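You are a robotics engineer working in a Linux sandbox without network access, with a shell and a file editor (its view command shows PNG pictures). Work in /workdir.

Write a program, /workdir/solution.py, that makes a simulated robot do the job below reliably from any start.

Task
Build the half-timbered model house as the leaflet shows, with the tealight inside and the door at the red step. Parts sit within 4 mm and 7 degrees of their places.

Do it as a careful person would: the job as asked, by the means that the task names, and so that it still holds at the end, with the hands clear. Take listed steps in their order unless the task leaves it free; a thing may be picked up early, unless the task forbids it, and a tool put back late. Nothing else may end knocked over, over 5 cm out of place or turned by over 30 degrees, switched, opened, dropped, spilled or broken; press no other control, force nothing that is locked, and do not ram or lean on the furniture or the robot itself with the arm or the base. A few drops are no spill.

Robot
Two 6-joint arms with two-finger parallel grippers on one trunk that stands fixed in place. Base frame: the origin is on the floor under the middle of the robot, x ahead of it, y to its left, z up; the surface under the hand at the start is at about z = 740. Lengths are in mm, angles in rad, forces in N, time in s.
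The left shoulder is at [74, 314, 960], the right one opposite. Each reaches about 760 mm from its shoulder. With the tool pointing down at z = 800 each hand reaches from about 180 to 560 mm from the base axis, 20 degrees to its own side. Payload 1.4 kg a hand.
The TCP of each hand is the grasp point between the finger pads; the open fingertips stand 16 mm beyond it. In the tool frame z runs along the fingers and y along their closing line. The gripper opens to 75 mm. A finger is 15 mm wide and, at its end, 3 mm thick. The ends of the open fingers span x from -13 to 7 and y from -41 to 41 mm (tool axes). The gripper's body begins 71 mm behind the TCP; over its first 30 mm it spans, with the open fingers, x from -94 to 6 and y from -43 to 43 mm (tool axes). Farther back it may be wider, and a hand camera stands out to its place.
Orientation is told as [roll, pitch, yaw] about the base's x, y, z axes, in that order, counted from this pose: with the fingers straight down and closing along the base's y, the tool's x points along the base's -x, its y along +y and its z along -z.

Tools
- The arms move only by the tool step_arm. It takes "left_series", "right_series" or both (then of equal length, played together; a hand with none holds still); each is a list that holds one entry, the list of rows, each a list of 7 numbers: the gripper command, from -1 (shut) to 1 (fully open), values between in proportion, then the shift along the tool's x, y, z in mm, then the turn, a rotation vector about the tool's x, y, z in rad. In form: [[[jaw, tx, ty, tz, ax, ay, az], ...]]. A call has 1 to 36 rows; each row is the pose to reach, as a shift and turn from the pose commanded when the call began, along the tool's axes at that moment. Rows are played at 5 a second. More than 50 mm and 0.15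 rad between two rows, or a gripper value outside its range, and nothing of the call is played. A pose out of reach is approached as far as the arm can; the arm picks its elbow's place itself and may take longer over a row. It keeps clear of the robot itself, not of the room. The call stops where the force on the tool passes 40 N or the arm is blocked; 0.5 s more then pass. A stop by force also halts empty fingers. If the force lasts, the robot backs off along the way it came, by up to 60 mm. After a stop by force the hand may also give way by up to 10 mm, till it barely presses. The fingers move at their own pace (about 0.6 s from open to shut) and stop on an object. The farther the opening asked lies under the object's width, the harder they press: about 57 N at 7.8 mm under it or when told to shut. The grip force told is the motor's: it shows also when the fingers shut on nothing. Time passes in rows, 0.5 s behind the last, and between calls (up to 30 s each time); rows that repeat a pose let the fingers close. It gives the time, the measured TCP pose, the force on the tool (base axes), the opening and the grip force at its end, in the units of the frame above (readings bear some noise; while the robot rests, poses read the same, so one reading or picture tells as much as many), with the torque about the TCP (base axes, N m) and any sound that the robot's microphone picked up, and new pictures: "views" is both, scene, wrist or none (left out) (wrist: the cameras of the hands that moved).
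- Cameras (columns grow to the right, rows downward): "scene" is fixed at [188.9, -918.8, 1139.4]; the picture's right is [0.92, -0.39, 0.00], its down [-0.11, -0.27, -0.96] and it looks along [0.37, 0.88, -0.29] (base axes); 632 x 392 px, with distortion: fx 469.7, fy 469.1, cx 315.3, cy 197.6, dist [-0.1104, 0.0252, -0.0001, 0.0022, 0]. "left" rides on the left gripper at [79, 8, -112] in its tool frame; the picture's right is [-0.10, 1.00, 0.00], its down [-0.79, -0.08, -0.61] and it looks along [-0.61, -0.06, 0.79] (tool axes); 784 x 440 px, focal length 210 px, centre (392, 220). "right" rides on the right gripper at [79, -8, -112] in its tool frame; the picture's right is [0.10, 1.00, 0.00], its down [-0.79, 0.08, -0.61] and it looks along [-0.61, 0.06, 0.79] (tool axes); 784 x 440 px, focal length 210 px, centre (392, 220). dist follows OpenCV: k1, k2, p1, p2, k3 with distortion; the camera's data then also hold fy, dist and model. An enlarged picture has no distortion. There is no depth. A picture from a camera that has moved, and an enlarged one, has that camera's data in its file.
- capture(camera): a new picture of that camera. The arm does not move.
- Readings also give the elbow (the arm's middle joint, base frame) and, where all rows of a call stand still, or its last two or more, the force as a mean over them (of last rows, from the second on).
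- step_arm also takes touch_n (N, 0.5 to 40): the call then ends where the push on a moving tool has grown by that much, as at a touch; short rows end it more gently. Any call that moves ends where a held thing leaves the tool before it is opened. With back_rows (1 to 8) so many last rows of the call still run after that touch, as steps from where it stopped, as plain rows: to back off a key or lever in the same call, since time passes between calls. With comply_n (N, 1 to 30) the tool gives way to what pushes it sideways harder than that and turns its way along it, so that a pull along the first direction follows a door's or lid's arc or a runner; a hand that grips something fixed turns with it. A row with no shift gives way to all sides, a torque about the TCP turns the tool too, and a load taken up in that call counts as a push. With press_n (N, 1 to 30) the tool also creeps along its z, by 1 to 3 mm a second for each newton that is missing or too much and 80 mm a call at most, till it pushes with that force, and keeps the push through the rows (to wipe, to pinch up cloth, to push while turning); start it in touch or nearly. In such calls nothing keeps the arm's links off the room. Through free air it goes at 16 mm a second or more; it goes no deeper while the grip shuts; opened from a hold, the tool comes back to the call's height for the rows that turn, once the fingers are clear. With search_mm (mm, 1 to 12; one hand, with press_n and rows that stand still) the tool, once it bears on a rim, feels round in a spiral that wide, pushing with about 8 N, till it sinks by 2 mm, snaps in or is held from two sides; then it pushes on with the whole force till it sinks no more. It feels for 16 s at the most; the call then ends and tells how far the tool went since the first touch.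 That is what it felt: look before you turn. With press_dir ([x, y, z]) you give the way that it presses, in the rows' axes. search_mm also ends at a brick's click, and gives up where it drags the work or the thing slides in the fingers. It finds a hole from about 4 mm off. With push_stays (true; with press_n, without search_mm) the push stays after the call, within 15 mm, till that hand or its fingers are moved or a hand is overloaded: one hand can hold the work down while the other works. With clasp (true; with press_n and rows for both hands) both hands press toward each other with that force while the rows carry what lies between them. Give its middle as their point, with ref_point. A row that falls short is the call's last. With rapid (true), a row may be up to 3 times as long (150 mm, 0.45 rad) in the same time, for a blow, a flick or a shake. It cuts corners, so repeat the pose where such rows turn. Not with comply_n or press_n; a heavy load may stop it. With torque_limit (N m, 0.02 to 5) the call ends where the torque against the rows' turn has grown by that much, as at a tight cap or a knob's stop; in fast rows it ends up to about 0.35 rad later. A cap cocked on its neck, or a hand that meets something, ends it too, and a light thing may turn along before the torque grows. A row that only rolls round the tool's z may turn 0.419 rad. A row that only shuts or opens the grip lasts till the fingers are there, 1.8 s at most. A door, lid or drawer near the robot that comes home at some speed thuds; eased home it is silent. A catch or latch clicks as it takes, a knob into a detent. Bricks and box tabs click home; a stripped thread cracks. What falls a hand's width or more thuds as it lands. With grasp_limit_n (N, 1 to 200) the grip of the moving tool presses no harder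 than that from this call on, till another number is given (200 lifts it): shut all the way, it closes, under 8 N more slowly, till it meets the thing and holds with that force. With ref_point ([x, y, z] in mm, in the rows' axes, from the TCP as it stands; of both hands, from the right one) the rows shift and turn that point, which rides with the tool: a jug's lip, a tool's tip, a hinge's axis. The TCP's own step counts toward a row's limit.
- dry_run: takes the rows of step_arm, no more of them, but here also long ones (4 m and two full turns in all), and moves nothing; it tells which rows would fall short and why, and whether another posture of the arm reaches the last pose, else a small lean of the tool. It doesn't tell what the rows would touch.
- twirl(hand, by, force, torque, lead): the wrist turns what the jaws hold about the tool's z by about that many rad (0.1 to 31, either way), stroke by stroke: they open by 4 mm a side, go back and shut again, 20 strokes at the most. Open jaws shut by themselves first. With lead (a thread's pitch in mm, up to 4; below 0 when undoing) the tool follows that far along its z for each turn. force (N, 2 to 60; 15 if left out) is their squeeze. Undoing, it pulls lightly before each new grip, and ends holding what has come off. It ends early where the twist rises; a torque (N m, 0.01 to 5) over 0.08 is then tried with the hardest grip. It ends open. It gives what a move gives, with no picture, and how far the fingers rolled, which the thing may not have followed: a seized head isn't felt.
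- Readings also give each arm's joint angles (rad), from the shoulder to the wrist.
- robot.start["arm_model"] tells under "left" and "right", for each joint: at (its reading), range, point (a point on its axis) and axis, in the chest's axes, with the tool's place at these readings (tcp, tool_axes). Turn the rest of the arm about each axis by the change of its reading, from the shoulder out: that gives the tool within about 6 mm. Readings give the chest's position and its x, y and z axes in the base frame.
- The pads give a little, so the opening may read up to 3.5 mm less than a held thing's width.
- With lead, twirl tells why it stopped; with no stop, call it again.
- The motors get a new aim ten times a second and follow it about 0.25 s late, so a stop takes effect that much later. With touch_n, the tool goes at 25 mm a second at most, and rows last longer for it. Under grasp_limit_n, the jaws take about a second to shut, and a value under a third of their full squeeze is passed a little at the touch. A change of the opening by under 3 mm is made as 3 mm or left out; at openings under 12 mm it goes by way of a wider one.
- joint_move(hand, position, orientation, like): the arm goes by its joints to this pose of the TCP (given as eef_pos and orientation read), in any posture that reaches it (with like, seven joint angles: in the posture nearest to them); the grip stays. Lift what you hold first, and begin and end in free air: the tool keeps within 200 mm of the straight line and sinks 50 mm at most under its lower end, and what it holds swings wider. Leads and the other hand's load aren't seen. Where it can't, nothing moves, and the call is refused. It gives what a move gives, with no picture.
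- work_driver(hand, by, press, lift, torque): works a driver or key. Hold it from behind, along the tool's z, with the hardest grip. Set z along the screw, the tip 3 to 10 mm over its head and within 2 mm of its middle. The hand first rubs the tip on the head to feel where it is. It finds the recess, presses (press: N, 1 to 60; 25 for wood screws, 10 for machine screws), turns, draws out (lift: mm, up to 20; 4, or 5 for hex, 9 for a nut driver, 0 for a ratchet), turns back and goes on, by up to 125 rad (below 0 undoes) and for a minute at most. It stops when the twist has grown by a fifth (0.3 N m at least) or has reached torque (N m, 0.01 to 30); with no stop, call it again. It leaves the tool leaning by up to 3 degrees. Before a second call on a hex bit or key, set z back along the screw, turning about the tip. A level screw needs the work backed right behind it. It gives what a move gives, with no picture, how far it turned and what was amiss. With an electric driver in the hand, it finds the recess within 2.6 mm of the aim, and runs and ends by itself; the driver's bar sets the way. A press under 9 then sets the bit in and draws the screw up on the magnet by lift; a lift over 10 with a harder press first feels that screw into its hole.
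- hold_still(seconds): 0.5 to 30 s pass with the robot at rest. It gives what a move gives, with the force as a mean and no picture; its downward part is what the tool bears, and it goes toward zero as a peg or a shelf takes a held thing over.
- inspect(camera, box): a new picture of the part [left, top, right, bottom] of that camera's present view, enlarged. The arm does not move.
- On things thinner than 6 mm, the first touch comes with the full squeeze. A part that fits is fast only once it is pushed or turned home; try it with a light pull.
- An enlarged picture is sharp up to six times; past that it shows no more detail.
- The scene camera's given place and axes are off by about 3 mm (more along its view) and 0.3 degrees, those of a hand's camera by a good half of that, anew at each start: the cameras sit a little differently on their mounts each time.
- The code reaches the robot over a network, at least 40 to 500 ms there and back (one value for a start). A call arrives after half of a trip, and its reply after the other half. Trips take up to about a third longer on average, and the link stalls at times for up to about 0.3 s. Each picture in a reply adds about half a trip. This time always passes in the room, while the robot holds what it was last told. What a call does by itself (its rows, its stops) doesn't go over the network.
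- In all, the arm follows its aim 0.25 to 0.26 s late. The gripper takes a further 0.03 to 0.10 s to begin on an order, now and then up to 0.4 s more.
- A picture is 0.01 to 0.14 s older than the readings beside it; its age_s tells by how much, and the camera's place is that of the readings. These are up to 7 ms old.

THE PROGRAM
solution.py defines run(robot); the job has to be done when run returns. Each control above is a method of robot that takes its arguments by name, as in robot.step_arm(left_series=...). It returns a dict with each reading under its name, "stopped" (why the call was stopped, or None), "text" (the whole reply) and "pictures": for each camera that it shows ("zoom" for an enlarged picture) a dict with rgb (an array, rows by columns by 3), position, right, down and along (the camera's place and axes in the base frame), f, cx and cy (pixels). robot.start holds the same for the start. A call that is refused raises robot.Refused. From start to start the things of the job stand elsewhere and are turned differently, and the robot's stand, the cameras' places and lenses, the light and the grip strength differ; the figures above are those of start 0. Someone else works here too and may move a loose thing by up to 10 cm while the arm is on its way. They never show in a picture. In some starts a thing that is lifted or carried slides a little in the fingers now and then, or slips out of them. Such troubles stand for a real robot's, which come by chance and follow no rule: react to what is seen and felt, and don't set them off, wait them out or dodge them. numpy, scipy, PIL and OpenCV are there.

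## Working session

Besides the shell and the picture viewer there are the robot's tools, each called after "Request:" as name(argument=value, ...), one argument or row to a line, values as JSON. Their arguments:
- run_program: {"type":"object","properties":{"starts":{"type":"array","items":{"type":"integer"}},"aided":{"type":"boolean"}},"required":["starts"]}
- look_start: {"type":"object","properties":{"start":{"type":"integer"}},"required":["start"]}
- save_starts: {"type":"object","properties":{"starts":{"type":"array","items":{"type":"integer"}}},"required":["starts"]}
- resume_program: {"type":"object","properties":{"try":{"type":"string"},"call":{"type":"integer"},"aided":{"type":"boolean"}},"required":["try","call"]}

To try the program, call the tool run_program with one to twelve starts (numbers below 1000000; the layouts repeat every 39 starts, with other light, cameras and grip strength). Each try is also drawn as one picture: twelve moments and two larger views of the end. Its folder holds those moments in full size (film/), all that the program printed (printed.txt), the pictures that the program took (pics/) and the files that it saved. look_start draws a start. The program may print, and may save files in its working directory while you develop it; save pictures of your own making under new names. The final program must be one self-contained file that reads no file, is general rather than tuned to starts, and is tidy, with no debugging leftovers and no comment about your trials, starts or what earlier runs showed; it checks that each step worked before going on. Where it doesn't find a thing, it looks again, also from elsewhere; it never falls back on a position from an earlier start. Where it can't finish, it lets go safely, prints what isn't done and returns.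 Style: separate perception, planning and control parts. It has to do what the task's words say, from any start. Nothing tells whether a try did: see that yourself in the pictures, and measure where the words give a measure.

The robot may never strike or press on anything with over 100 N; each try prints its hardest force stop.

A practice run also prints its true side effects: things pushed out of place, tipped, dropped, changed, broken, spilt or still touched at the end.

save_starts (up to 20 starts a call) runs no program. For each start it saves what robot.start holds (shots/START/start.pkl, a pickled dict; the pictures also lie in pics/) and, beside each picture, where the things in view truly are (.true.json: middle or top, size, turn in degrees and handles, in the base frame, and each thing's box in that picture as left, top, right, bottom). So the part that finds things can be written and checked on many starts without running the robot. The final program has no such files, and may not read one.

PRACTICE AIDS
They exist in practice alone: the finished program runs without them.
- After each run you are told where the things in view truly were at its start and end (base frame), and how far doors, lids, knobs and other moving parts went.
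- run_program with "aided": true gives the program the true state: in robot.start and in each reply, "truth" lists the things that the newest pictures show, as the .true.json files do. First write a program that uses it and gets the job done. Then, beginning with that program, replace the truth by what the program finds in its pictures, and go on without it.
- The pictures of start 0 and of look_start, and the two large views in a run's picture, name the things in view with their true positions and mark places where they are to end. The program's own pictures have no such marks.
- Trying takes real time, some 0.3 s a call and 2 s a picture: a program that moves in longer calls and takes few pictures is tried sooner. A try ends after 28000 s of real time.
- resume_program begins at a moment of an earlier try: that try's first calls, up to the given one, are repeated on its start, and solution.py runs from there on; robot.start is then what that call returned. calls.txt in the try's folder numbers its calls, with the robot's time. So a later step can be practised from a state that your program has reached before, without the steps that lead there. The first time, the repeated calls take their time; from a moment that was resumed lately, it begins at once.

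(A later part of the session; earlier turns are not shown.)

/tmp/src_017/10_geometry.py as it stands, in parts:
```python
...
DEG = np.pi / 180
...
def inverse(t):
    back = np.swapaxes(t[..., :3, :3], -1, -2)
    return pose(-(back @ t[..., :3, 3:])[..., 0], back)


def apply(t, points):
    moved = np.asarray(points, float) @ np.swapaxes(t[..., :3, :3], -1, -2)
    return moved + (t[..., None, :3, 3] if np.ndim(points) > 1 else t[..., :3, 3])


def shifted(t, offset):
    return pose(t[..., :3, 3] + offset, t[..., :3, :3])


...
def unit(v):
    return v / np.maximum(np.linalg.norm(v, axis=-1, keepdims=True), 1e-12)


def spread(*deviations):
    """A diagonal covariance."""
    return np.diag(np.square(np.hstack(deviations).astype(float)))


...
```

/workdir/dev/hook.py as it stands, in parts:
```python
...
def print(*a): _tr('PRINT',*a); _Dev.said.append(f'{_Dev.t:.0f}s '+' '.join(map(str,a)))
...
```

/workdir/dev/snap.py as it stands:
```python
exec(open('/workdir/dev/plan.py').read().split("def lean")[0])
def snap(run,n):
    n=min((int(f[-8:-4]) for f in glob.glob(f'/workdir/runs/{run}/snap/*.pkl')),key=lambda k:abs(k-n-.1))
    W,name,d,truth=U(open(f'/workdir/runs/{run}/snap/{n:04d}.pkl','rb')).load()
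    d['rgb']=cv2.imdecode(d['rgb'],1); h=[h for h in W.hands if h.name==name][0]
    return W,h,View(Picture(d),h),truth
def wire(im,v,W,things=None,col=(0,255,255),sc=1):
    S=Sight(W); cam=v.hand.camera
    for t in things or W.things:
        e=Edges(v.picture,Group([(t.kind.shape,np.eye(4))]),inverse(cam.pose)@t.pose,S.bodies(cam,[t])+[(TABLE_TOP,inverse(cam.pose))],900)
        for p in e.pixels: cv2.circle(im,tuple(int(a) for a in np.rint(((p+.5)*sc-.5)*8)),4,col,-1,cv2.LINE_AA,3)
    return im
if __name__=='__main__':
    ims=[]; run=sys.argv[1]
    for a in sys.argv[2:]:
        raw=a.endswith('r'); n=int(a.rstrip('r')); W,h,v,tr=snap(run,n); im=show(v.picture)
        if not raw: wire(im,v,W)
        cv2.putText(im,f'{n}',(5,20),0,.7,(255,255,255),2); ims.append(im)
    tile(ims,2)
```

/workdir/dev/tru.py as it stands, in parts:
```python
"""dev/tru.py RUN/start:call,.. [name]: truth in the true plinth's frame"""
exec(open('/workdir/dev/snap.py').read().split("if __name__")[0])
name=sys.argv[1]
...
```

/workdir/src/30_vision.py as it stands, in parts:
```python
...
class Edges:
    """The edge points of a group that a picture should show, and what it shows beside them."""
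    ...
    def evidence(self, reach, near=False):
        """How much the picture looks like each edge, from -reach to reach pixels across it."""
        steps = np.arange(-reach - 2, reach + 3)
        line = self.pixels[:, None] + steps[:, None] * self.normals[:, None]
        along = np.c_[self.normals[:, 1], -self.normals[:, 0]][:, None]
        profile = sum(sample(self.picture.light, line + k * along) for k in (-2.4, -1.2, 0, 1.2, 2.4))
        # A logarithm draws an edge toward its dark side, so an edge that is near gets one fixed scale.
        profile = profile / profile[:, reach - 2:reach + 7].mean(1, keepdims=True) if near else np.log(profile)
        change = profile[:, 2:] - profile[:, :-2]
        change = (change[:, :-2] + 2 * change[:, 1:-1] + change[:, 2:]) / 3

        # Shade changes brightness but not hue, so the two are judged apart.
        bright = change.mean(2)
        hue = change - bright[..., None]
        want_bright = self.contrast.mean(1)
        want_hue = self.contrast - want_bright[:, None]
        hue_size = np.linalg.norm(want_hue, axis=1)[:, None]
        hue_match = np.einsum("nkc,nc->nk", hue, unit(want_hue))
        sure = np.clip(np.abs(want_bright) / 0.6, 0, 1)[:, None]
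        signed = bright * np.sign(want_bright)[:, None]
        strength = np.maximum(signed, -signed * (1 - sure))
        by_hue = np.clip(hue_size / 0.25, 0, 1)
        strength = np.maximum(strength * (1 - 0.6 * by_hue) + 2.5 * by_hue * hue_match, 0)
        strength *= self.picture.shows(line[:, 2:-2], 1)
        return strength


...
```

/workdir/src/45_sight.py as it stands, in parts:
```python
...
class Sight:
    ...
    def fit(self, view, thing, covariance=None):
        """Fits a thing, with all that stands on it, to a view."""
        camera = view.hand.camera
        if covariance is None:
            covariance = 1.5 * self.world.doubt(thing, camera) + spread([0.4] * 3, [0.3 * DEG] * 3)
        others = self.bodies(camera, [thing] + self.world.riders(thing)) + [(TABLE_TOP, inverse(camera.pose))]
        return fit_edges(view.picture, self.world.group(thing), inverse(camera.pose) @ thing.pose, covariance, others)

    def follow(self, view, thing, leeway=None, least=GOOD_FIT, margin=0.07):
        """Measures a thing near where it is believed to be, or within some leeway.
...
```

View /workdir/v/m.png

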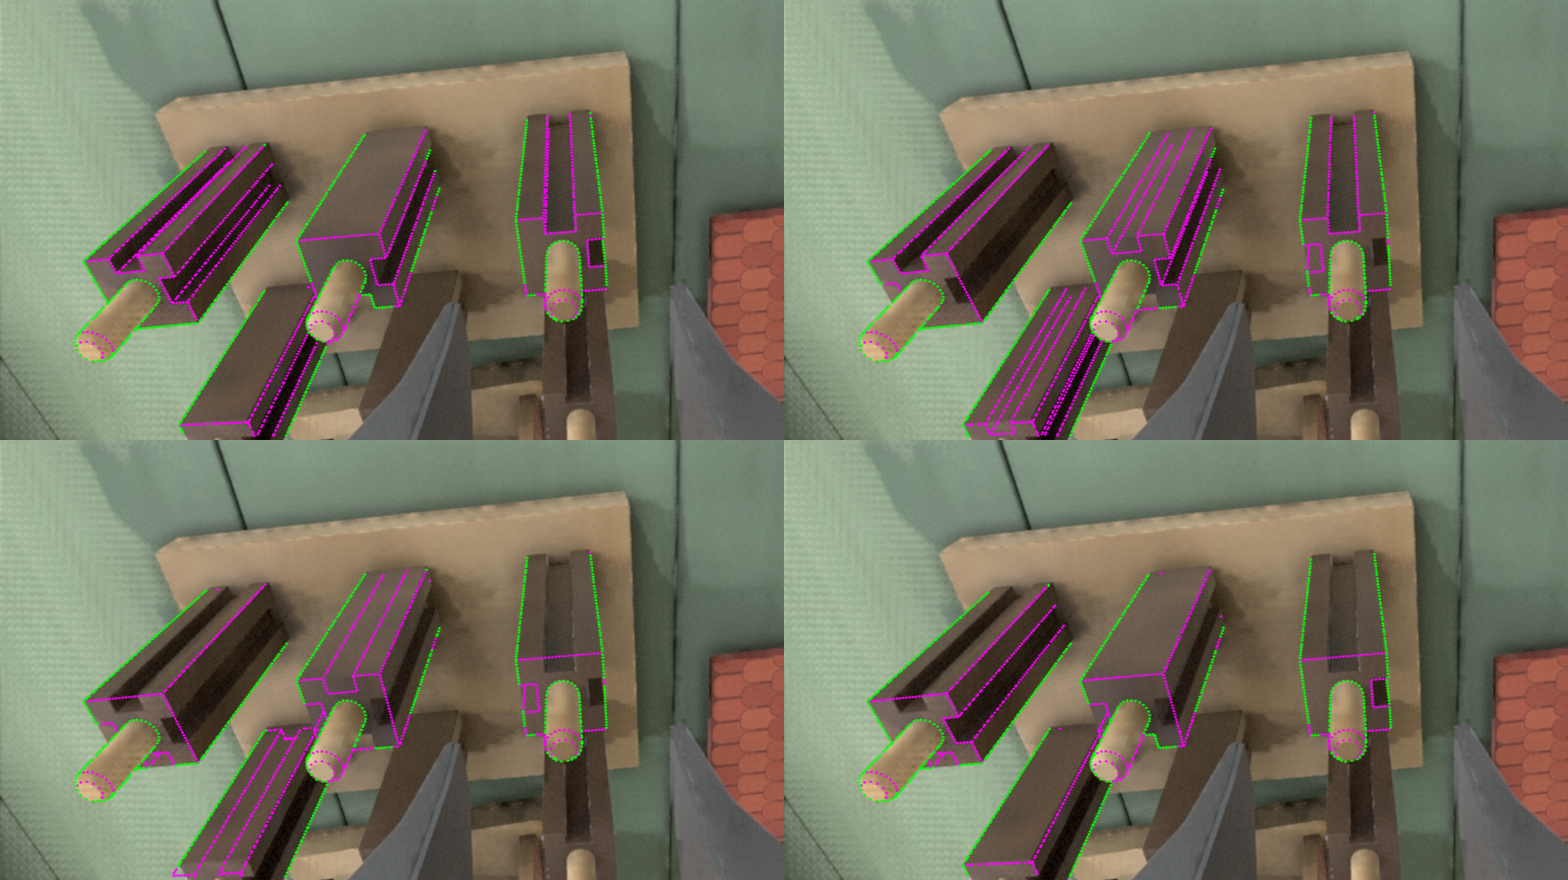

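```bash
cd /workdir && cat > /tmp/t3.py <<'E'
exec(open('/workdir/dev/snap.py').read().split("if __name__")[0])
import re,collections
src=open('/workdir/src/30_vision.py').read()
old=Edges.evidence
ns=dict(globals()); exec(src.replace("np.sign(want_bright)[:, None]","np.where(want_bright < 0, -1, 1)[:, None]"),ns); new=ns['Edges'].evidence
R=collections.defaultdict(list); rng=np.random.default_rng(0)
for run in sys.argv[1:]:
    fs=sorted(int(f[-8:-4]) for f in glob.glob(f'/workdir/runs/{run}/snap/*.pkl'))
    for n in rng.permutation(fs[8:])[:70]:
        W,h,v,tr=snap(run,n); S=Sight(W); P=W.things[0]
        held=[t for t in W.things if t.support in W.hands]
        if not held: continue
        t=held[0]; Edges.evidence=old
        if not S.follow(v,P): continue
        res=[]
        for ev in (old,new):
            Edges.evidence=ev; f=S.fit(v,t); res.append(f)
        if min(f.count for f in res)<30: continue
        a,b=res; d=apply(inverse(a.place)@b.place,t.kind.shape.middle)-t.kind.shape.middle
        p=t.place; fq=[]
        t.place=shifted(p,unit(rng.normal(size=3))*25)
        for ev in (old,new): Edges.evidence=ev; fq.append(S.fit(v,t,spread([3]*3,[5*DEG]*3)).quality)
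        t.place=p
        R[t.kind.name,t.support is h].append([a.quality,b.quality,np.linalg.norm(d),*fq])
for k in sorted(R):
    r=np.array(R[k]); print(f'{k[0]:14s}own' if k[1] else f'{k[0]:14s}oth',len(r),'true min/med',r[:,0].min().round(2),np.median(r[:,0]).round(2),'->',r[:,1].min().round(2),np.median(r[:,1]).round(2),'shift med/max',np.median(r[:,2]).round(2),r[:,2].max().round(2),'false med/max',np.median(r[:,3]).round(2),r[:,3].max().round(2),'->',np.median(r[:,4]).round(2),r[:,4].max().round(2))
E
python3 /tmp/t3.py 017_start18 017_start19 017_start28 017_start37 017_start35 017_start38
```

```text
brick panel   oth 14 true min/med 0.58 0.72 -> 0.63 0.74 shift med/max 0.05 0.76 false med/max 0.42 0.8 -> 0.56 0.79
brick panel   own 13 true min/med 0.5 0.63 -> 0.59 0.7 shift med/max 0.68 2.06 false med/max 0.23 0.65 -> 0.33 0.67
chimney       oth 14 true min/med 0.42 0.62 -> 0.48 0.68 shift med/max 0.06 0.11 false med/max 0.47 0.82 -> 0.49 0.87
chimney       own 9 true min/med 0.73 0.87 -> 0.74 0.89 shift med/max 0.01 0.35 false med/max 0.37 0.41 -> 0.39 0.89
corner post   oth 20 true min/med 0.34 0.5 -> 0.65 0.82 shift med/max 0.18 0.46 false med/max 0.26 0.63 -> 0.44 0.8
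corner post   own 26 true min/med 0.53 0.66 -> 0.7 0.82 shift med/max 0.1 1.04 false med/max 0.23 0.65 -> 0.37 0.76
door panel    oth 4 true min/med 0.64 0.89 -> 0.67 0.9 shift med/max 0.06 0.09 false med/max 0.56 0.88 -> 0.68 0.9
door panel    own 3 true min/med 0.89 0.89 -> 0.91 0.92 shift med/max 0.12 0.24 false med/max 0.63 0.77 -> 0.65 0.9
gable         oth 10 true min/med 0.3 0.72 -> 0.32 0.78 shift med/max 0.08 0.71 false med/max 0.35 0.78 -> 0.38 0.8
gable         own 15 true min/med 0.58 0.77 -> 0.74 0.79 shift med/max 0.2 2.27 false med/max 0.4 0.68 -> 0.56 0.73
plaster panel oth 9 true min/med 0.71 0.76 -> 0.71 0.78 shift med/max 0.01 0.11 false med/max 0.26 0.84 -> 0.28 0.85
plaster panel own 9 true min/med 0.53 0.65 -> 0.62 0.69 shift med/max 0.15 1.99 false med/max 0.56 0.82 -> 0.6 0.73
ridge beam    oth 12 true min/med 0.44 0.56 -> 0.6 0.64 shift med/max 0.3 0.85 false med/max 0.43 0.66 -> 0.49 0.67
ridge beam    own 9 true min/med 0.42 0.59 -> 0.54 0.76 shift med/max 0.11 0.27 false med/max 0.18 0.47 -> 0.33 0.63
roof half     oth 10 true min/med 0.3 0.65 -> 0.73 0.81 shift med/max 0.15 0.41 false med/max 0.41 0.83 -> 0.56 0.76
roof half     own 7 true min/med 0.44 0.66 -> 0.66 0.78 shift med/max 0.1 0.61 false med/max 0.29 0.44 -> 0.45 0.54
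tealight      oth 8 true min/med 0.61 0.66 -> 0.65 0.73 shift med/max 0.13 0.62 false med/max 0.17 0.68 -> 0.22 0.75
tealight      own 11 true min/med 0.61 0.66 -> 0.67 0.7 shift med/max 0.11 1.22 false med/max 0.12 0.3 -> 0.16 0.37
timber frame  oth 5 true min/med 0.62 0.66 -> 0.8 0.85 shift med/max 0.09 0.11 false med/max 0.31 0.54 -> 0.4 0.43
timber frame  own 4 true min/med 0.37 0.65 -> 0.82 0.83 shift med/max 0.04 3.62 false med/max 0.22 0.26 -> 0.31 0.32
wall post     oth 10 true min/med 0.4 0.57 -> 0.66 0.76 shift med/max 0.2 0.36 false med/max 0.32 0.72 -> 0.58 0.73
wall post     own 9 true min/med 0.46 0.57 -> 0.79 0.82 shift med/max 0.16 0.5 false med/max 0.26 0.72 -> 0.32 0.61
window panel  oth 4 true min/med 0.78 0.86 -> 0.81 0.86 shift med/max 0.04 0.11 false med/max 0.42 0.88 -> 0.42 0.88
window panel  own 7 true min/med 0.67 0.72 -> 0.73 0.74 shift med/max 0.39 1.07 false med/max 0.47 0.63 -> 0.4 0.66
```

```bash
cd /workdir && wc -l src/*.py && ls dev runs
```

```text
    16 src/00_head.py
   268 src/10_geometry.py
   244 src/20_parts.py
    99 src/25_arm.py
   204 src/30_vision.py
   149 src/35_search.py
   220 src/40_world.py
   166 src/45_sight.py
    65 src/47_ground.py
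   162 src/50_room.py
   355 src/55_plan.py
   193 src/56_shove.py
   116 src/57_site.py
   164 src/60_control.py
    60 src/65_crew.py
   182 src/68_lookout.py
   214 src/70_skills.py
   110 src/80_job.py
  2987 total
dev:
all.sh
ba.py
base0.py
base1.py
calls.py
ed.py
exp_far.py
first.py
geometry_old.py
hook.py
kin0.py
lenient.py
lib.py
mock.py
models.py
multi.py
new.py
plan.py
seg.sh
shoves.py
snap.py
stat.py
state.py
sum.py
surv.py
tru.py
vision_old.py

runs:
002_start1
004_start0
005_start0
006_start0
007_start0
008_start0
009_start0
009_start1
009_start2
010_start0
010_start1
010_start10
010_start11
010_start2
010_start3
010_start4
010_start5
010_start6
010_start7
010_start8
010_start9
011_start0
011_start5
012_start12
012_start13
012_start14
012_start15
012_start16
012_start17
012_start18
012_start19
013_start12
013_start13
013_start14
013_start15
014_start14
014_start15
015_start16
015_start17
015_start18
015_start19
015_start20
015_start21
015_start22
015_start23
015_start24
015_start25
016_start10
016_start26
016_start27
016_start28
016_start29
016_start3
016_start30
016_start31
016_start32
016_start33
016_start34
016_start9
017_start16
017_start17
017_start18
017_start19
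017_start22
017_start26
017_start28
017_start31
017_start35
017_start36
017_start37
017_start38
```

```bash
cd /workdir && cat src/00_head.py src/10_geometry.py src/20_parts.py
```

```text
"""Builds the half-timbered model house with two camera-guided arms."""

import os

os.environ.setdefault("OPENBLAS_NUM_THREADS", "1")

import contextlib
import functools
import itertools

import cv2
import numpy as np
from scipy.optimize import linear_sum_assignment
from scipy.sparse.csgraph import dijkstra
from scipy.spatial.transform import Rotation

# ======================================================================
# Geometry: poses are 4 x 4 matrices, lengths mm, angles rad
# ======================================================================

DEG = np.pi / 180
UP = np.array([0.0, 0.0, 1.0])


def rot_about(axis, angle):
    i, j = (axis + 1) % 3, (axis + 2) % 3
    out = np.zeros(np.shape(angle) + (3, 3))
    out[..., axis, axis] = 1
    out[..., i, i] = out[..., j, j] = np.cos(angle)
    out[..., j, i] = np.sin(angle)
    out[..., i, j] = -out[..., j, i]
    return out


rot_x, rot_y, rot_z = (functools.partial(rot_about, axis) for axis in range(3))


def rot_exp(vector):
    return cv2.Rodrigues(np.array(vector, float))[0]


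def rot_log(matrix):
    return Rotation.from_matrix(matrix).as_rotvec()


def pose(position=(0, 0, 0), rotation=np.eye(3)):
    """One pose, or a stack of them; most functions here take either."""
    out = np.zeros(np.broadcast_shapes(np.shape(position)[:-1], rotation.shape[:-2]) + (4, 4))
    out[..., :3, :3], out[..., :3, 3], out[..., 3, 3] = rotation, position, 1
    return out


def flat_pose(x, y, z, yaw):
    return pose((x, y, z), rot_z(yaw))


def inverse(t):
    back = np.swapaxes(t[..., :3, :3], -1, -2)
    return pose(-(back @ t[..., :3, 3:])[..., 0], back)


def apply(t, points):
    moved = np.asarray(points, float) @ np.swapaxes(t[..., :3, :3], -1, -2)
    return moved + (t[..., None, :3, 3] if np.ndim(points) > 1 else t[..., :3, 3])


def shifted(t, offset):
    return pose(t[..., :3, 3] + offset, t[..., :3, :3])


def turned_about(t, point, rotation):
    return pose(point, rotation) @ shifted(t, -np.asarray(point))


def twist_pose(twist):
    """The pose of a small motion given as shift and rotation vector."""
    return pose(twist[:3], rot_exp(twist[3:]))


def pose_twist(t):
    return np.r_[t[:3, 3], rot_log(t[:3, :3])]


def blend(a, b, share):
    turn = rot_exp(share * rot_log(a[:3, :3].T @ b[:3, :3]))
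    return pose(a[:3, 3] + share * (b[:3, 3] - a[:3, 3]), a[:3, :3] @ turn)


def gap(a, b):
    """Distance and angle between two poses."""
    cos = (np.trace(a[:3, :3].T @ b[:3, :3]) - 1) / 2
    return np.linalg.norm(a[:3, 3] - b[:3, 3]), np.arccos(np.clip(cos, -1, 1))


def skew(v):
    return np.array([[0, -v[2], v[1]], [v[2], 0, -v[0]], [-v[1], v[0], 0]])


def adjoint(t):
    """Takes a twist in the frame t to the frame that t is given in."""
    out = np.zeros((6, 6))
    out[:3, :3] = out[3:, 3:] = t[:3, :3]
    out[:3, 3:] = skew(t[:3, 3]) @ t[:3, :3]
    return out


def yaw_of(t):
    return np.arctan2(t[1, 0] - t[0, 1], t[0, 0] + t[1, 1])


def wrap(angle, period=2 * np.pi):
    return (angle + period / 2) % period - period / 2


def unit(v):
    return v / np.maximum(np.linalg.norm(v, axis=-1, keepdims=True), 1e-12)


def spread(*deviations):
    """A diagonal covariance."""
    return np.diag(np.square(np.hstack(deviations).astype(float)))


class Solid:
    """A convex body spanned between two outlines with equally many corners."""

    def __init__(self, lower, upper, colour):
        n = len(lower)
        self.corners = np.vstack([lower, upper]).astype(float)
        self.colour = colour
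        faces = [list(range(n)), list(range(n, 2 * n))]
        faces += [[i, (i + 1) % n, n + (i + 1) % n, n + i] for i in range(n)]
        middle = self.corners.mean(0)
        planes, self.faces = [], faces
        for face in faces:
            ring = self.corners[face] - self.corners[face].mean(0)
            normal = unit(np.cross(ring, np.roll(ring, -1, 0)).sum(0))
            normal *= np.sign(normal @ (self.corners[face].mean(0) - middle))
            planes.append(np.r_[normal, (self.corners[face] @ normal).max()])
        self.planes = np.array(planes)
        self.edges = []  # two corners and the two faces that meet there
        for i in range(n):
            j = (i + 1) % n
            self.edges += [(i, j, 0, 2 + i), (n + i, n + j, 1, 2 + i), (j, n + j, 2 + i, 2 + j)]


def prism(outline, low, high, colour, axis=2):
    """An outline in the other two axes, drawn out along one axis."""
    outline = np.array(outline, float)
    return Solid(np.insert(outline, axis, low, 1), np.insert(outline, axis, high, 1), colour)


def rectangle(x0, x1, y0, y1):
    return [(x0, y0), (x1, y0), (x1, y1), (x0, y1)]


def circle(radius, x=0.0, y=0.0, sides=16):
    angles = np.arange(sides) * 2 * np.pi / sides
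    radius = radius * (1 + (np.pi / sides) ** 2 / 3)
    return np.c_[x + radius * np.cos(angles), y + radius * np.sin(angles)]


def block(x0, x1, y0, y1, z0, z1, colour):
    return prism(rectangle(x0, x1, y0, y1), z0, z1, colour)


def taper(lower, upper, z0, z1, colour):
    return Solid(np.insert(np.array(lower, float), 2, z0, 1),
                 np.insert(np.array(upper, float), 2, z1, 1), colour)


class Shape:
    """A union of solids, with points along the edges that a camera can see on it."""

    def __init__(self, solids, round_about_z=False):
        self.solids, self.round_about_z = solids, round_about_z
        self.planes = np.vstack([s.planes for s in solids])
        counts = [len(s.planes) for s in solids]
        self.first = np.r_[0, np.cumsum(counts)[:-1]]
        self.colours = np.array([s.colour for s in solids])
        self.corners = np.vstack([s.corners for s in solids])
        self.low, self.high = self.corners.min(0), self.corners.max(0)
        self.middle = (self.low + self.high) / 2
        self.radius = np.linalg.norm(self.corners - self.middle, axis=1).max()

    def depths(self, points):
        """How far each point lies outside each solid (a lower bound; below 0 inside)."""
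        heights = points @ self.planes[:, :3].T - self.planes[:, 3]
        return np.maximum.reduceat(heights, self.first, axis=1)

    def cast(self, origin, rays):
        """Where rays first meet the shape, in ray lengths, and the colour there."""
        slope = (rays @ self.planes[:, :3].T).astype(np.float32)
        slope[np.abs(slope) < 1e-9] = 1e-9
        reach = (self.planes[:, 3] - self.planes[:, :3] @ origin).astype(np.float32) / slope
        enter = np.maximum.reduceat(np.where(slope < 0, reach, -np.inf), self.first, axis=1)
        leave = np.minimum.reduceat(np.where(slope > 0, reach, np.inf), self.first, axis=1)
        enter[(enter > leave) | (enter < 0)] = np.inf
        nearest = enter.argmin(1)
        return enter[np.arange(len(rays)), nearest], self.colours[nearest]

    def outline(self):
        """Edge points: place, direction, the normals beside them and the length that each stands for."""
        rows = []
        for solid in self.solids:
            for a, b, left, right in solid.edges:
                span = solid.corners[b] - solid.corners[a]
                length = np.linalg.norm(span)
                if length < 0.5:
                    continue
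                count = max(1, int(length / 0.8))
                points = solid.corners[a] + np.outer((np.arange(count) + 0.5) / count, span)
                same = np.r_[span / length, solid.planes[left, :3], solid.planes[right, :3], length / count]
                rows.append(np.c_[points, np.tile(same, (count, 1))])
        rows = np.vstack(rows)
        across = np.cross(rows[:, 3:6], rows[:, 6:9])
        buried = np.ones(len(rows), bool)
        for angle in (np.arange(8) + 0.5) * np.pi / 4:
            probe = rows[:, :3] + 0.2 * (np.cos(angle) * rows[:, 6:9] + np.sin(angle) * across)
            buried &= self.depths(probe).min(1) < 0
        rows = rows[~buried]
        _, single = np.unique(np.round(rows[:, :3] / 0.25 + 0.137), axis=0, return_index=True)
        return rows[np.sort(single)]

    def probes(self):
        """Points along the edges, close enough together to find where two shapes meet."""
        points = [np.linspace(s.corners[a], s.corners[b], int(np.linalg.norm(s.corners[a] - s.corners[b]) / 7) + 2)
                  for s in self.solids for a, b, _, _ in s.edges]
        points = np.unique(np.round(np.vstack(points), 1), axis=0)
        return points[self.depths(points).min(1) > -0.5]

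    def skin(self):
        """Points strewn over the surface: place, normal, colour and the area that each stands for."""
        rng, rows = np.random.default_rng(0), []
        for solid in self.solids:
            for face, plane in zip(solid.faces, solid.planes):
                first, *rest = solid.corners[face]
                for b, c in zip(rest, rest[1:]):
                    area = np.linalg.norm(np.cross(b - first, c - first)) / 2
                    count = int(area / 25) + 1
                    points = rng.dirichlet([1, 1, 1], count) @ np.array([first, b, c])
                    rows.append(np.c_[points, np.tile(np.r_[plane[:3], solid.colour, area / count], (count, 1))])
        rows = np.vstack(rows)
        return rows[self.depths(rows[:, :3] + 0.005 * rows[:, 3:6]).min(1) > 0]

    def cover(self):
        """A few points that stand for the whole surface."""
        points = np.vstack([self.corners, self.probes, self.skin[:, :3]])
        return points[np.unique(np.floor(points / 16), axis=0, return_index=True)[1]]


class Group:
    """Shapes that are taken as one rigid body, each with its pose in the group's frame."""

    def __init__(self, members):
        self.members = members
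        self.round_about_z = all(shape.round_about_z for shape, _ in members)
        self.corners = np.vstack([apply(place, shape.corners) for shape, place in members])

    def posed(self, place):
        return [(shape, place @ inner) for shape, inner in self.members]

    def gather(self, name, vectors):
        """The members' rows of this name in the group's frame; the last column tells the member."""
        blocks = []
        for number, (shape, place) in enumerate(self.members):
            rows = getattr(shape, name).copy()
            for k in range(0, 3 * vectors + 3, 3):
                rows[:, k:k + 3] = rows[:, k:k + 3] @ place[:3, :3].T
            rows[:, :3] += place[:3, 3]
            blocks.append(np.c_[rows, np.full(len(rows), number)])
        return np.vstack(blocks)

    def outline(self):
        return self.gather("outline", 3)

    def skin(self):
        return self.gather("skin", 1)
# ======================================================================
# The kit: what each part looks like, where it can be held, where it goes
# ======================================================================

COLOURS = {
    "unknown": (0, 0, 0), "hand": (30, 30, 30), "table": (70, 86, 64), "wood": (150, 115, 76),
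    "stone": (82, 77, 71), "red": (108, 40, 31), "brass": (110, 78, 20), "dark": (14, 11, 9),
    "timber": (52, 37, 29), "plaster": (135, 130, 118), "brick": (104, 62, 45),
    "green": (40, 80, 55), "blue": (38, 67, 117), "yellow": (157, 137, 71),
}
(UNKNOWN, HAND, TABLE, WOOD, STONE, RED, BRASS, DARK, TIMBER, PLASTER, BRICK, GREEN, BLUE,
 YELLOW) = range(len(COLOURS))

TABLE_Z = 740.0
BOARD_Z = 24.0
FRAME_Z = BOARD_Z + 78.0
GABLE_Z = FRAME_Z + 15.0
RIDGE_Z = GABLE_Z + 66.0
CHIMNEY_Z = RIDGE_Z + 22.0
SOCKETS = [(x, y) for x in (-75, 0, 75) for y in (-45, 45)]
ROOT_HALF = np.sqrt(0.5)


class Kind:
    """A kind of thing.

    A hold is a pad point, the closing direction, the width and a cost. A shove is the point where
    a fingertip goes, the way that it pushes, the height of the wall that it meets, and how high up
    that wall it may touch. The falls are the turns by which the thing can come to lie on a side.
    """

    def __init__(self, name, solids, hull=None, turns=1, holds=(), depth=0.0, stand=0.0, weight=0.2, shoves=(), falls=()):
        self.name, self.weight, self.shoves, self.falls = name, weight, shoves, falls
        self.shape = Shape(solids, round_about_z=turns > 4)
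        self.hull = self.shape if hull is None else Shape(hull)
        self.turns = [flat_pose(0, 0, 0, 2 * np.pi * k / turns) for k in range(turns)]
        self.holds = holds
        self.depth = depth  # how far it is guided, along its own z, on the way into its place
        self.stand = stand  # height of its origin over the table when it stands upright

    def lying(self, turn, floor):
        """Its pose when it lies turned like this on a floor, with its middle over the origin."""
        return pose(np.r_[-(turn @ self.shape.middle)[:2], floor - (self.hull.corners @ turn[2]).min()], turn)


def bar(a, b, width):
    """The outline of a strip between two points."""
    a, b = np.array(a, float), np.array(b, float)
    side = unit(np.array([a[1] - b[1], b[0] - a[0]])) * width / 2
    return [a - side, b - side, b + side, a + side]


def shoves_around(half_x, half_y, along_x, along_y, floor, wall, highest=np.inf, askew=(0.0,)):
    """Shoves against the four walls of a rectangle."""
    return [(point, heading + turn, wall, highest) for turn in askew for s in (-1, 1) for point, heading in
            [((x, s * half_y, floor), -s * np.pi / 2) for x in along_x]
            + [((s * half_x, y, floor), (s + 1) * np.pi / 2) for y in along_y]]


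def side_falls(count):
    return [rot_y(np.pi / 2) @ rot_z(k * np.pi / 2) for k in range(count)]


def shallow_holds(z, aside, width, cost):
    """Holds near each face of a square upright, for the fingertips alone."""
    return [((-s * aside * np.sin(angle), s * aside * np.cos(angle), z), angle, width, cost)
            for angle in (0, np.pi / 2) for s in (-1, 1)]


def plinth_kind():
    hull = [block(-104.5, 104.5, -74.6, 74.6, 0, 12, STONE), block(-88, 88, -58, 58, 12, BOARD_Z, WOOD),
            block(-59.8, -15.2, -72.8, -58, 12, 20.5, RED)]
    outer, inner = circle(22.8, sides=14), circle(20, sides=14)
    ring = [prism([outer[k - 1], outer[k], inner[k], inner[k - 1]], BOARD_Z, 27.3, BRASS) for k in range(14)]
    holes = [block(x - 6.45, x + 6.45, y - 6.45, y + 6.45, BOARD_Z - 0.3, BOARD_Z + 0.02, DARK)
             for x, y in SOCKETS]
    shoves = [(point, *rest) for point, *rest in shoves_around(88, 58, (-73, -40, 0, 40, 73), (-43, 0, 43), 12, 12, askew=(-0.2, 0.2))
              if not (point[1] == -58 and -70 < point[0] < -5)]
    return Kind("plinth", hull + ring + holes, hull + [prism(circle(23.1, sides=8), BOARD_Z, 28, BRASS)],
                weight=12.0, shoves=shoves)


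def tealight_kind():
    body = prism(circle(19, sides=32), 0, 18.2, PLASTER)
    flame = [taper(circle(2.9, sides=10), circle(3.9, sides=10), 18.2, 22.5, BRASS),
             taper(circle(3.9, sides=10), circle(1.1, sides=10), 22.5, 32.5, BRASS)]
    hull = [prism(circle(18.8, sides=12), 0, 18.2, PLASTER), block(-3.5, 3.5, -3.5, 3.5, 18.2, 33, BRASS)]
    holds = [((0, 0, z), angle, 38, cost) for angle in np.arange(12) * np.pi / 12
             for z, cost in ((16.0, 0.0), (19.0, 0.6))]
    shoves = [((-19 * np.cos(angle), -19 * np.sin(angle), 9), angle, 9, 9) for angle in np.arange(24) * np.pi / 12]
    return Kind("tealight", [body] + flame, hull, 12, holds, 3.0, shoves=shoves, falls=side_falls(1))


def post_kind(name, peg, corner):
    if corner:
        body = [(-10, 6, -10, 6), (6, 10, -10, -3.6), (-10, -3.6, 6, 10), (3.6, 10, 3.6, 10)]
    else:
        body = [(-6, 6, -3.6, 3.6), (-10, 10, 3.6, 10), (-10, 10, -10, -3.6)]
    tenon = block(-5.8, 5.8, -5.8, 5.8, -11, 0, TIMBER)
    top = 78 + peg
    solids = [block(*sides, 0, 78, TIMBER) for sides in body] + [
        tenon, prism(circle(3.9, sides=12), 78, top - 2, WOOD),
        taper(circle(3.9, sides=12), circle(2.7, sides=12), top - 2, top, WOOD)]
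    hull = [block(-10, 10, -10, 10, 0, 78, TIMBER), tenon, prism(circle(4, sides=6), 78, top, WOOD)]
    holds = [((0, 0, z), angle, 20, cost) for angle in (0, np.pi / 2) for z, cost in ((60, 0.0), (68, 0.2))]
    holds += shallow_holds(60, 5, 20, 1.5)
    return Kind(name, solids, hull, 1 if corner else 2, holds, 11.0, 11.0, falls=side_falls(4 if corner else 2))


def panel_kind(name, half, ground, prints):
    solids = [block(-half, half, -2.98, 2.98, 0, 77, WOOD), block(0.02 - half, half - 0.02, -3, 3, 0.02, 76.98, ground)]
    solids += [prism(outline, -3.01 - 0.01 * k, 3.01 + 0.01 * k, colour, 1)
               for k, (outline, colour) in enumerate(prints)]
    holds = [((x, 0, z), np.pi / 2, 6, abs(x) / 40 + cost) for x in (0, -8, 8, -15, 15)
             for z, cost in ((62, 0.0), (69, 0.4))]
    holds += [((0, y, 48), 0, 2 * half, 3.0) for y in (-8.5, 8.5) if 2 * half < 65]
    return Kind(name, solids, [block(-half, half, -3, 3, 0, 77, ground)], 2, holds, 78.0, falls=[rot_x(np.pi / 2)])


def braces(half):
    return [(bar((-half * side, 2.5), (half * side, 74.5), 6.8), TIMBER) for side in (-1, 1)]


def frame_kind():
    beams = [block(-85, 85, 35, 55, 0, 14.8, TIMBER), block(-85, 85, -55, -35, 0, 14.8, TIMBER)]
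    beams += [block(x - 10, x + 10, -35, 35, 0, 14.8, TIMBER) for x in (-75, 0, 75)]
    holes = [prism(circle(4.75, x, y, 12), 14.5, 14.82, DARK) for x, y in SOCKETS]
    holds = [((0, y, z), 0, 20, abs(y) / 20 + cost) for y in (0, -12, 12) for z, cost in ((11.5, 0.0), (14.5, 0.6))]
    shoves = shoves_around(85, 55, (-65, 0, 65), (-35, 35), 2, 13) + shoves_around(-65, -35, (-37, 37), (0,), 2, 13)
    return Kind("timber frame", beams + holes, beams, 2, holds, 25.0, weight=1.1, shoves=shoves)


def gable_kind():
    beam = block(-10, 10, -80, 80, 0, 12, TIMBER)
    wall = prism([(-70, 12), (70, 12), (16, 66), (-16, 66)], -4, 4, PLASTER, 0)
    extras, prints = [], [rectangle(-3.6, 3.6, 12, 65.98), rectangle(-40, 40, 34, 39.8)]
    for s in (-1, 1):
        extras.append(prism([(7.7 * s, 66), (16 * s, 66), (7.7 * s, 74.1)], -4, 4, TIMBER, 0))
        extras.append(prism([(70.7 * s, 12), (80 * s, 12), (76.3 * s, 17.6)], -6, 6, TIMBER, 0))
        prints.append([(60.3 * s, 12), (69.9 * s, 12), (15.9 * s, 65.98), (6.3 * s, 65.98)])
    prints = [prism(outline, -4.02, 4.02, TIMBER, 0) for outline in prints]
    holds = [((0, y, z), 0, 8, cost) for y, z, cost in ((0, 50, 0.0), (0, 58, 0.3), (-20, 48, 0.9), (20, 48, 0.9))]
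    shoves = shoves_around(10, 80, (0,), (-74, 74), 2, 16, 9)
    return Kind("gable", [beam, wall] + extras + prints, [beam, wall] + extras, 2, holds, 10.0, weight=0.7, shoves=shoves)


def ridge_kind():
    hull = [block(-100, 100, -6.9, 6.9, 0, 22, TIMBER),
            taper(rectangle(-69, 69, -6.8, 6.8), rectangle(-70.4, 70.4, -6.8, 6.8), -6, 0, TIMBER),
            block(-3.8, 3.8, -3.8, 3.8, 22, 31.7, WOOD)]
    holds = [((0, 0, z), np.pi / 2, 13.8, cost) for z, cost in ((12, 0.0), (17, 0.3))]
    holds += [((x, 0, 15), np.pi / 2, 13.8, 1.6) for x in (-30, 30)]
    holds += [((x, 0, 17), np.pi / 2, 13.8, 2.6) for x in (-50, 50)]
    shoves = shoves_around(0, 6.9, (-60, -30, 30, 60), (), -4, 26, 4) + shoves_around(100, 0, (), (0,), 2, 20)
    return Kind("ridge beam", hull, hull, 2, holds, 8.1, 6.0, 0.5, shoves)


def roof_kind():
    def at(x, up, back=0.0):
        """A point of the dormer, up its front and back from it."""
        return x, -25.6 + ROOT_HALF * (up + back), 6 + ROOT_HALF * (up - back)

    def pane(half, low, high, proud, colour):
        outline = rectangle(-half, half, low, high)
        return Solid([at(*p, -proud) for p in outline], [at(*p, 0.2) for p in outline], colour)

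    front = [(-13.1, 29.5), (13.1, 29.5), (0, 41.6)]
    hull = [block(-100, 100, -42.95, 42.95, 0, 6, RED),
            prism([at(0, 0)[1:], at(0, 29.5)[1:], at(0, 29.5, 29.5)[1:]], -13.1, 13.1, PLASTER, 0),
            Solid([at(*p, 0.05) for p in front], [at(*p, p[1]) for p in front], RED)]
    hull += [block(x - 4, x + 4, -26, 26, -5, 0, WOOD) for x in (-65.5, 65.5)]
    prints = [Solid([at(*p) for p in front], [at(*p, 0.05) for p in front], PLASTER),
              pane(7.8, 7.7, 27.4, 0.02, TIMBER), pane(6.0, 9.5, 25.6, 0.04, YELLOW)]
    holds = [((0, -4.7, z), 0, 26.2, cost) for z, cost in ((16.5, 0.0), (19, 0.4), (21, 1.0))]
    shoves = shoves_around(100, 43, (-85, -45, 45, 85), (-28, 0, 28), -2, 8, askew=(-0.2, 0.2))
    return Kind("roof half", hull + prints, hull, 1, holds, 7.5, 5.0, 0.9, shoves)


def chimney_kind():
    solids = [block(-11.8, 11.8, -11.8, 11.8, 0, 34.5, BRICK), block(-13.7, 13.7, -13.7, 13.7, 34.5, 37.5, STONE)]
    holds = [((0, 0, z), angle, 27.4, cost) for angle in (0, np.pi / 2) for z, cost in ((31, 0.0), (36, 0.3))]
    return Kind("chimney", solids, solids, 4, holds + shallow_holds(37, 9, 27.4, 1.0), 9.7, weight=0.1,
                shoves=shoves_around(12, 12, (-4, 4), (-4, 4), 6, 31, 6), falls=side_falls(1))


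PLINTH, TEALIGHT, FRAME = plinth_kind(), tealight_kind(), frame_kind()
GABLE, RIDGE, ROOF, CHIMNEY = gable_kind(), ridge_kind(), roof_kind(), chimney_kind()
CORNER_POST, WALL_POST = post_kind("corner post", 25, True), post_kind("wall post", 13, False)
PLASTER_PANEL = panel_kind("plaster panel", 30.9, PLASTER,
                           braces(28.5) + [(rectangle(-30.85, 30.85, 35.4, 41.6), TIMBER)])
BRICK_PANEL = panel_kind("brick panel", 38.45, BRICK, braces(36))
DOOR_PANEL = panel_kind("door panel", 30.9, PLASTER,
                        [(rectangle(-21, 21, 0.1, 66.7), TIMBER), (rectangle(-18, 18, 0.1, 63.4), GREEN)])
WINDOW_PANEL = panel_kind("window panel", 30.9, PLASTER,
                          [(rectangle(-24.7, 24.7, 25.5, 64), BLUE), (rectangle(-12.5, 12.5, 28.5, 61.5), YELLOW),
                           (rectangle(-30.85, 30.85, 20.5, 25.5), TIMBER)])
POST_RACK = Kind("post rack", [block(-75, 75, -48, 48, 0, 16.7, WOOD)])
PANEL_RACK = Kind("panel rack", [block(-100, 100, -61, 61, 0, 16.7, WOOD)])
RACK_DEPTH = 13.0
BOARD_TOPS = {POST_RACK: 16.7, PANEL_RACK: 16.7, PLINTH: BOARD_Z}
LOPSIDED = (PLINTH, ROOF, POST_RACK)  # these look nearly the same when turned half round
TABLE_TOP = Shape([block(-3000, 3000, -3000, 3000, TABLE_Z - 30, TABLE_Z, TABLE)])

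RACKED = {
    POST_RACK: [(kind, flat_pose(x, y, 17, yaw * DEG)) for kind, x, y, yaw in (
        (CORNER_POST, -52, 26, 0), (CORNER_POST, 0, 26, -90), (CORNER_POST, 52, 26, 0),
        (CORNER_POST, -52, -26, -90), (WALL_POST, 0, -26, 0), (WALL_POST, 52, -26, -90))],
    PANEL_RACK: [(kind, pose((x, y, 4))) for kind, x, y in (
        (DOOR_PANEL, -54, -46), (WINDOW_PANEL, 54, -46), (PLASTER_PANEL, -54, 0),
        (PLASTER_PANEL, 54, 0), (BRICK_PANEL, -54, 46), (BRICK_PANEL, 54, 46))],
}


def roof_seat(yaw):
    """A roof half lies on the gables' slopes with its eave against their stops."""
    eave = pose((0, -70.3, GABLE_Z + 11.7), rot_x(45 * DEG))
    return flat_pose(0, 0, 0, yaw) @ eave @ pose((0, 42.95, 0))


# The parts that a part rests on, and the points on them that decide where it goes.
CARRIERS = {
    GABLE: (FRAME, [(x, y, 15) for x, y in SOCKETS]),
    RIDGE: (GABLE, [(0, 0, 66)]),
    ROOF: (GABLE, [(0, 0, 45)]),
    CHIMNEY: (RIDGE, [(-4, 0, 28), (4, 0, 28)]),
}
PEG_TOPS = (103.0, 91.0)  # a panel passes these on its way down to the grooves
ENTRY_SHIFTS = {ROOF: (0.0, 2.2)}  # where the way in lies beside the place itself

# The leaflet's steps: the parts of each, with their places on the plinth.
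LEAFLET = [
    [(TEALIGHT, pose((0, 0, BOARD_Z)))],
    [(CORNER_POST, flat_pose(x, y, BOARD_Z, yaw * DEG))
     for x, y, yaw in ((-75, -45, 0), (75, -45, 90), (75, 45, 180), (-75, 45, -90))],
    [(WALL_POST, pose((0, y, BOARD_Z))) for y in (-45, 45)],
    [(PLASTER_PANEL, pose((x, 45, BOARD_Z))) for x in (-37.5, 37.5)],
    [(BRICK_PANEL, flat_pose(x, 0, BOARD_Z, 90 * DEG)) for x in (-75, 75)],
    [(WINDOW_PANEL, pose((37.5, -45, BOARD_Z))), (DOOR_PANEL, pose((-37.5, -45, BOARD_Z)))],
    [(FRAME, pose((0, 0, FRAME_Z)))],
    [(GABLE, pose((x, 0, GABLE_Z))) for x in (-75, 75)],
    [(RIDGE, pose((0, 0, RIDGE_Z)))],
    [(ROOF, roof_seat(yaw)) for yaw in (0, np.pi)],
    [(CHIMNEY, pose((0, 0, CHIMNEY_Z)))],
]
```

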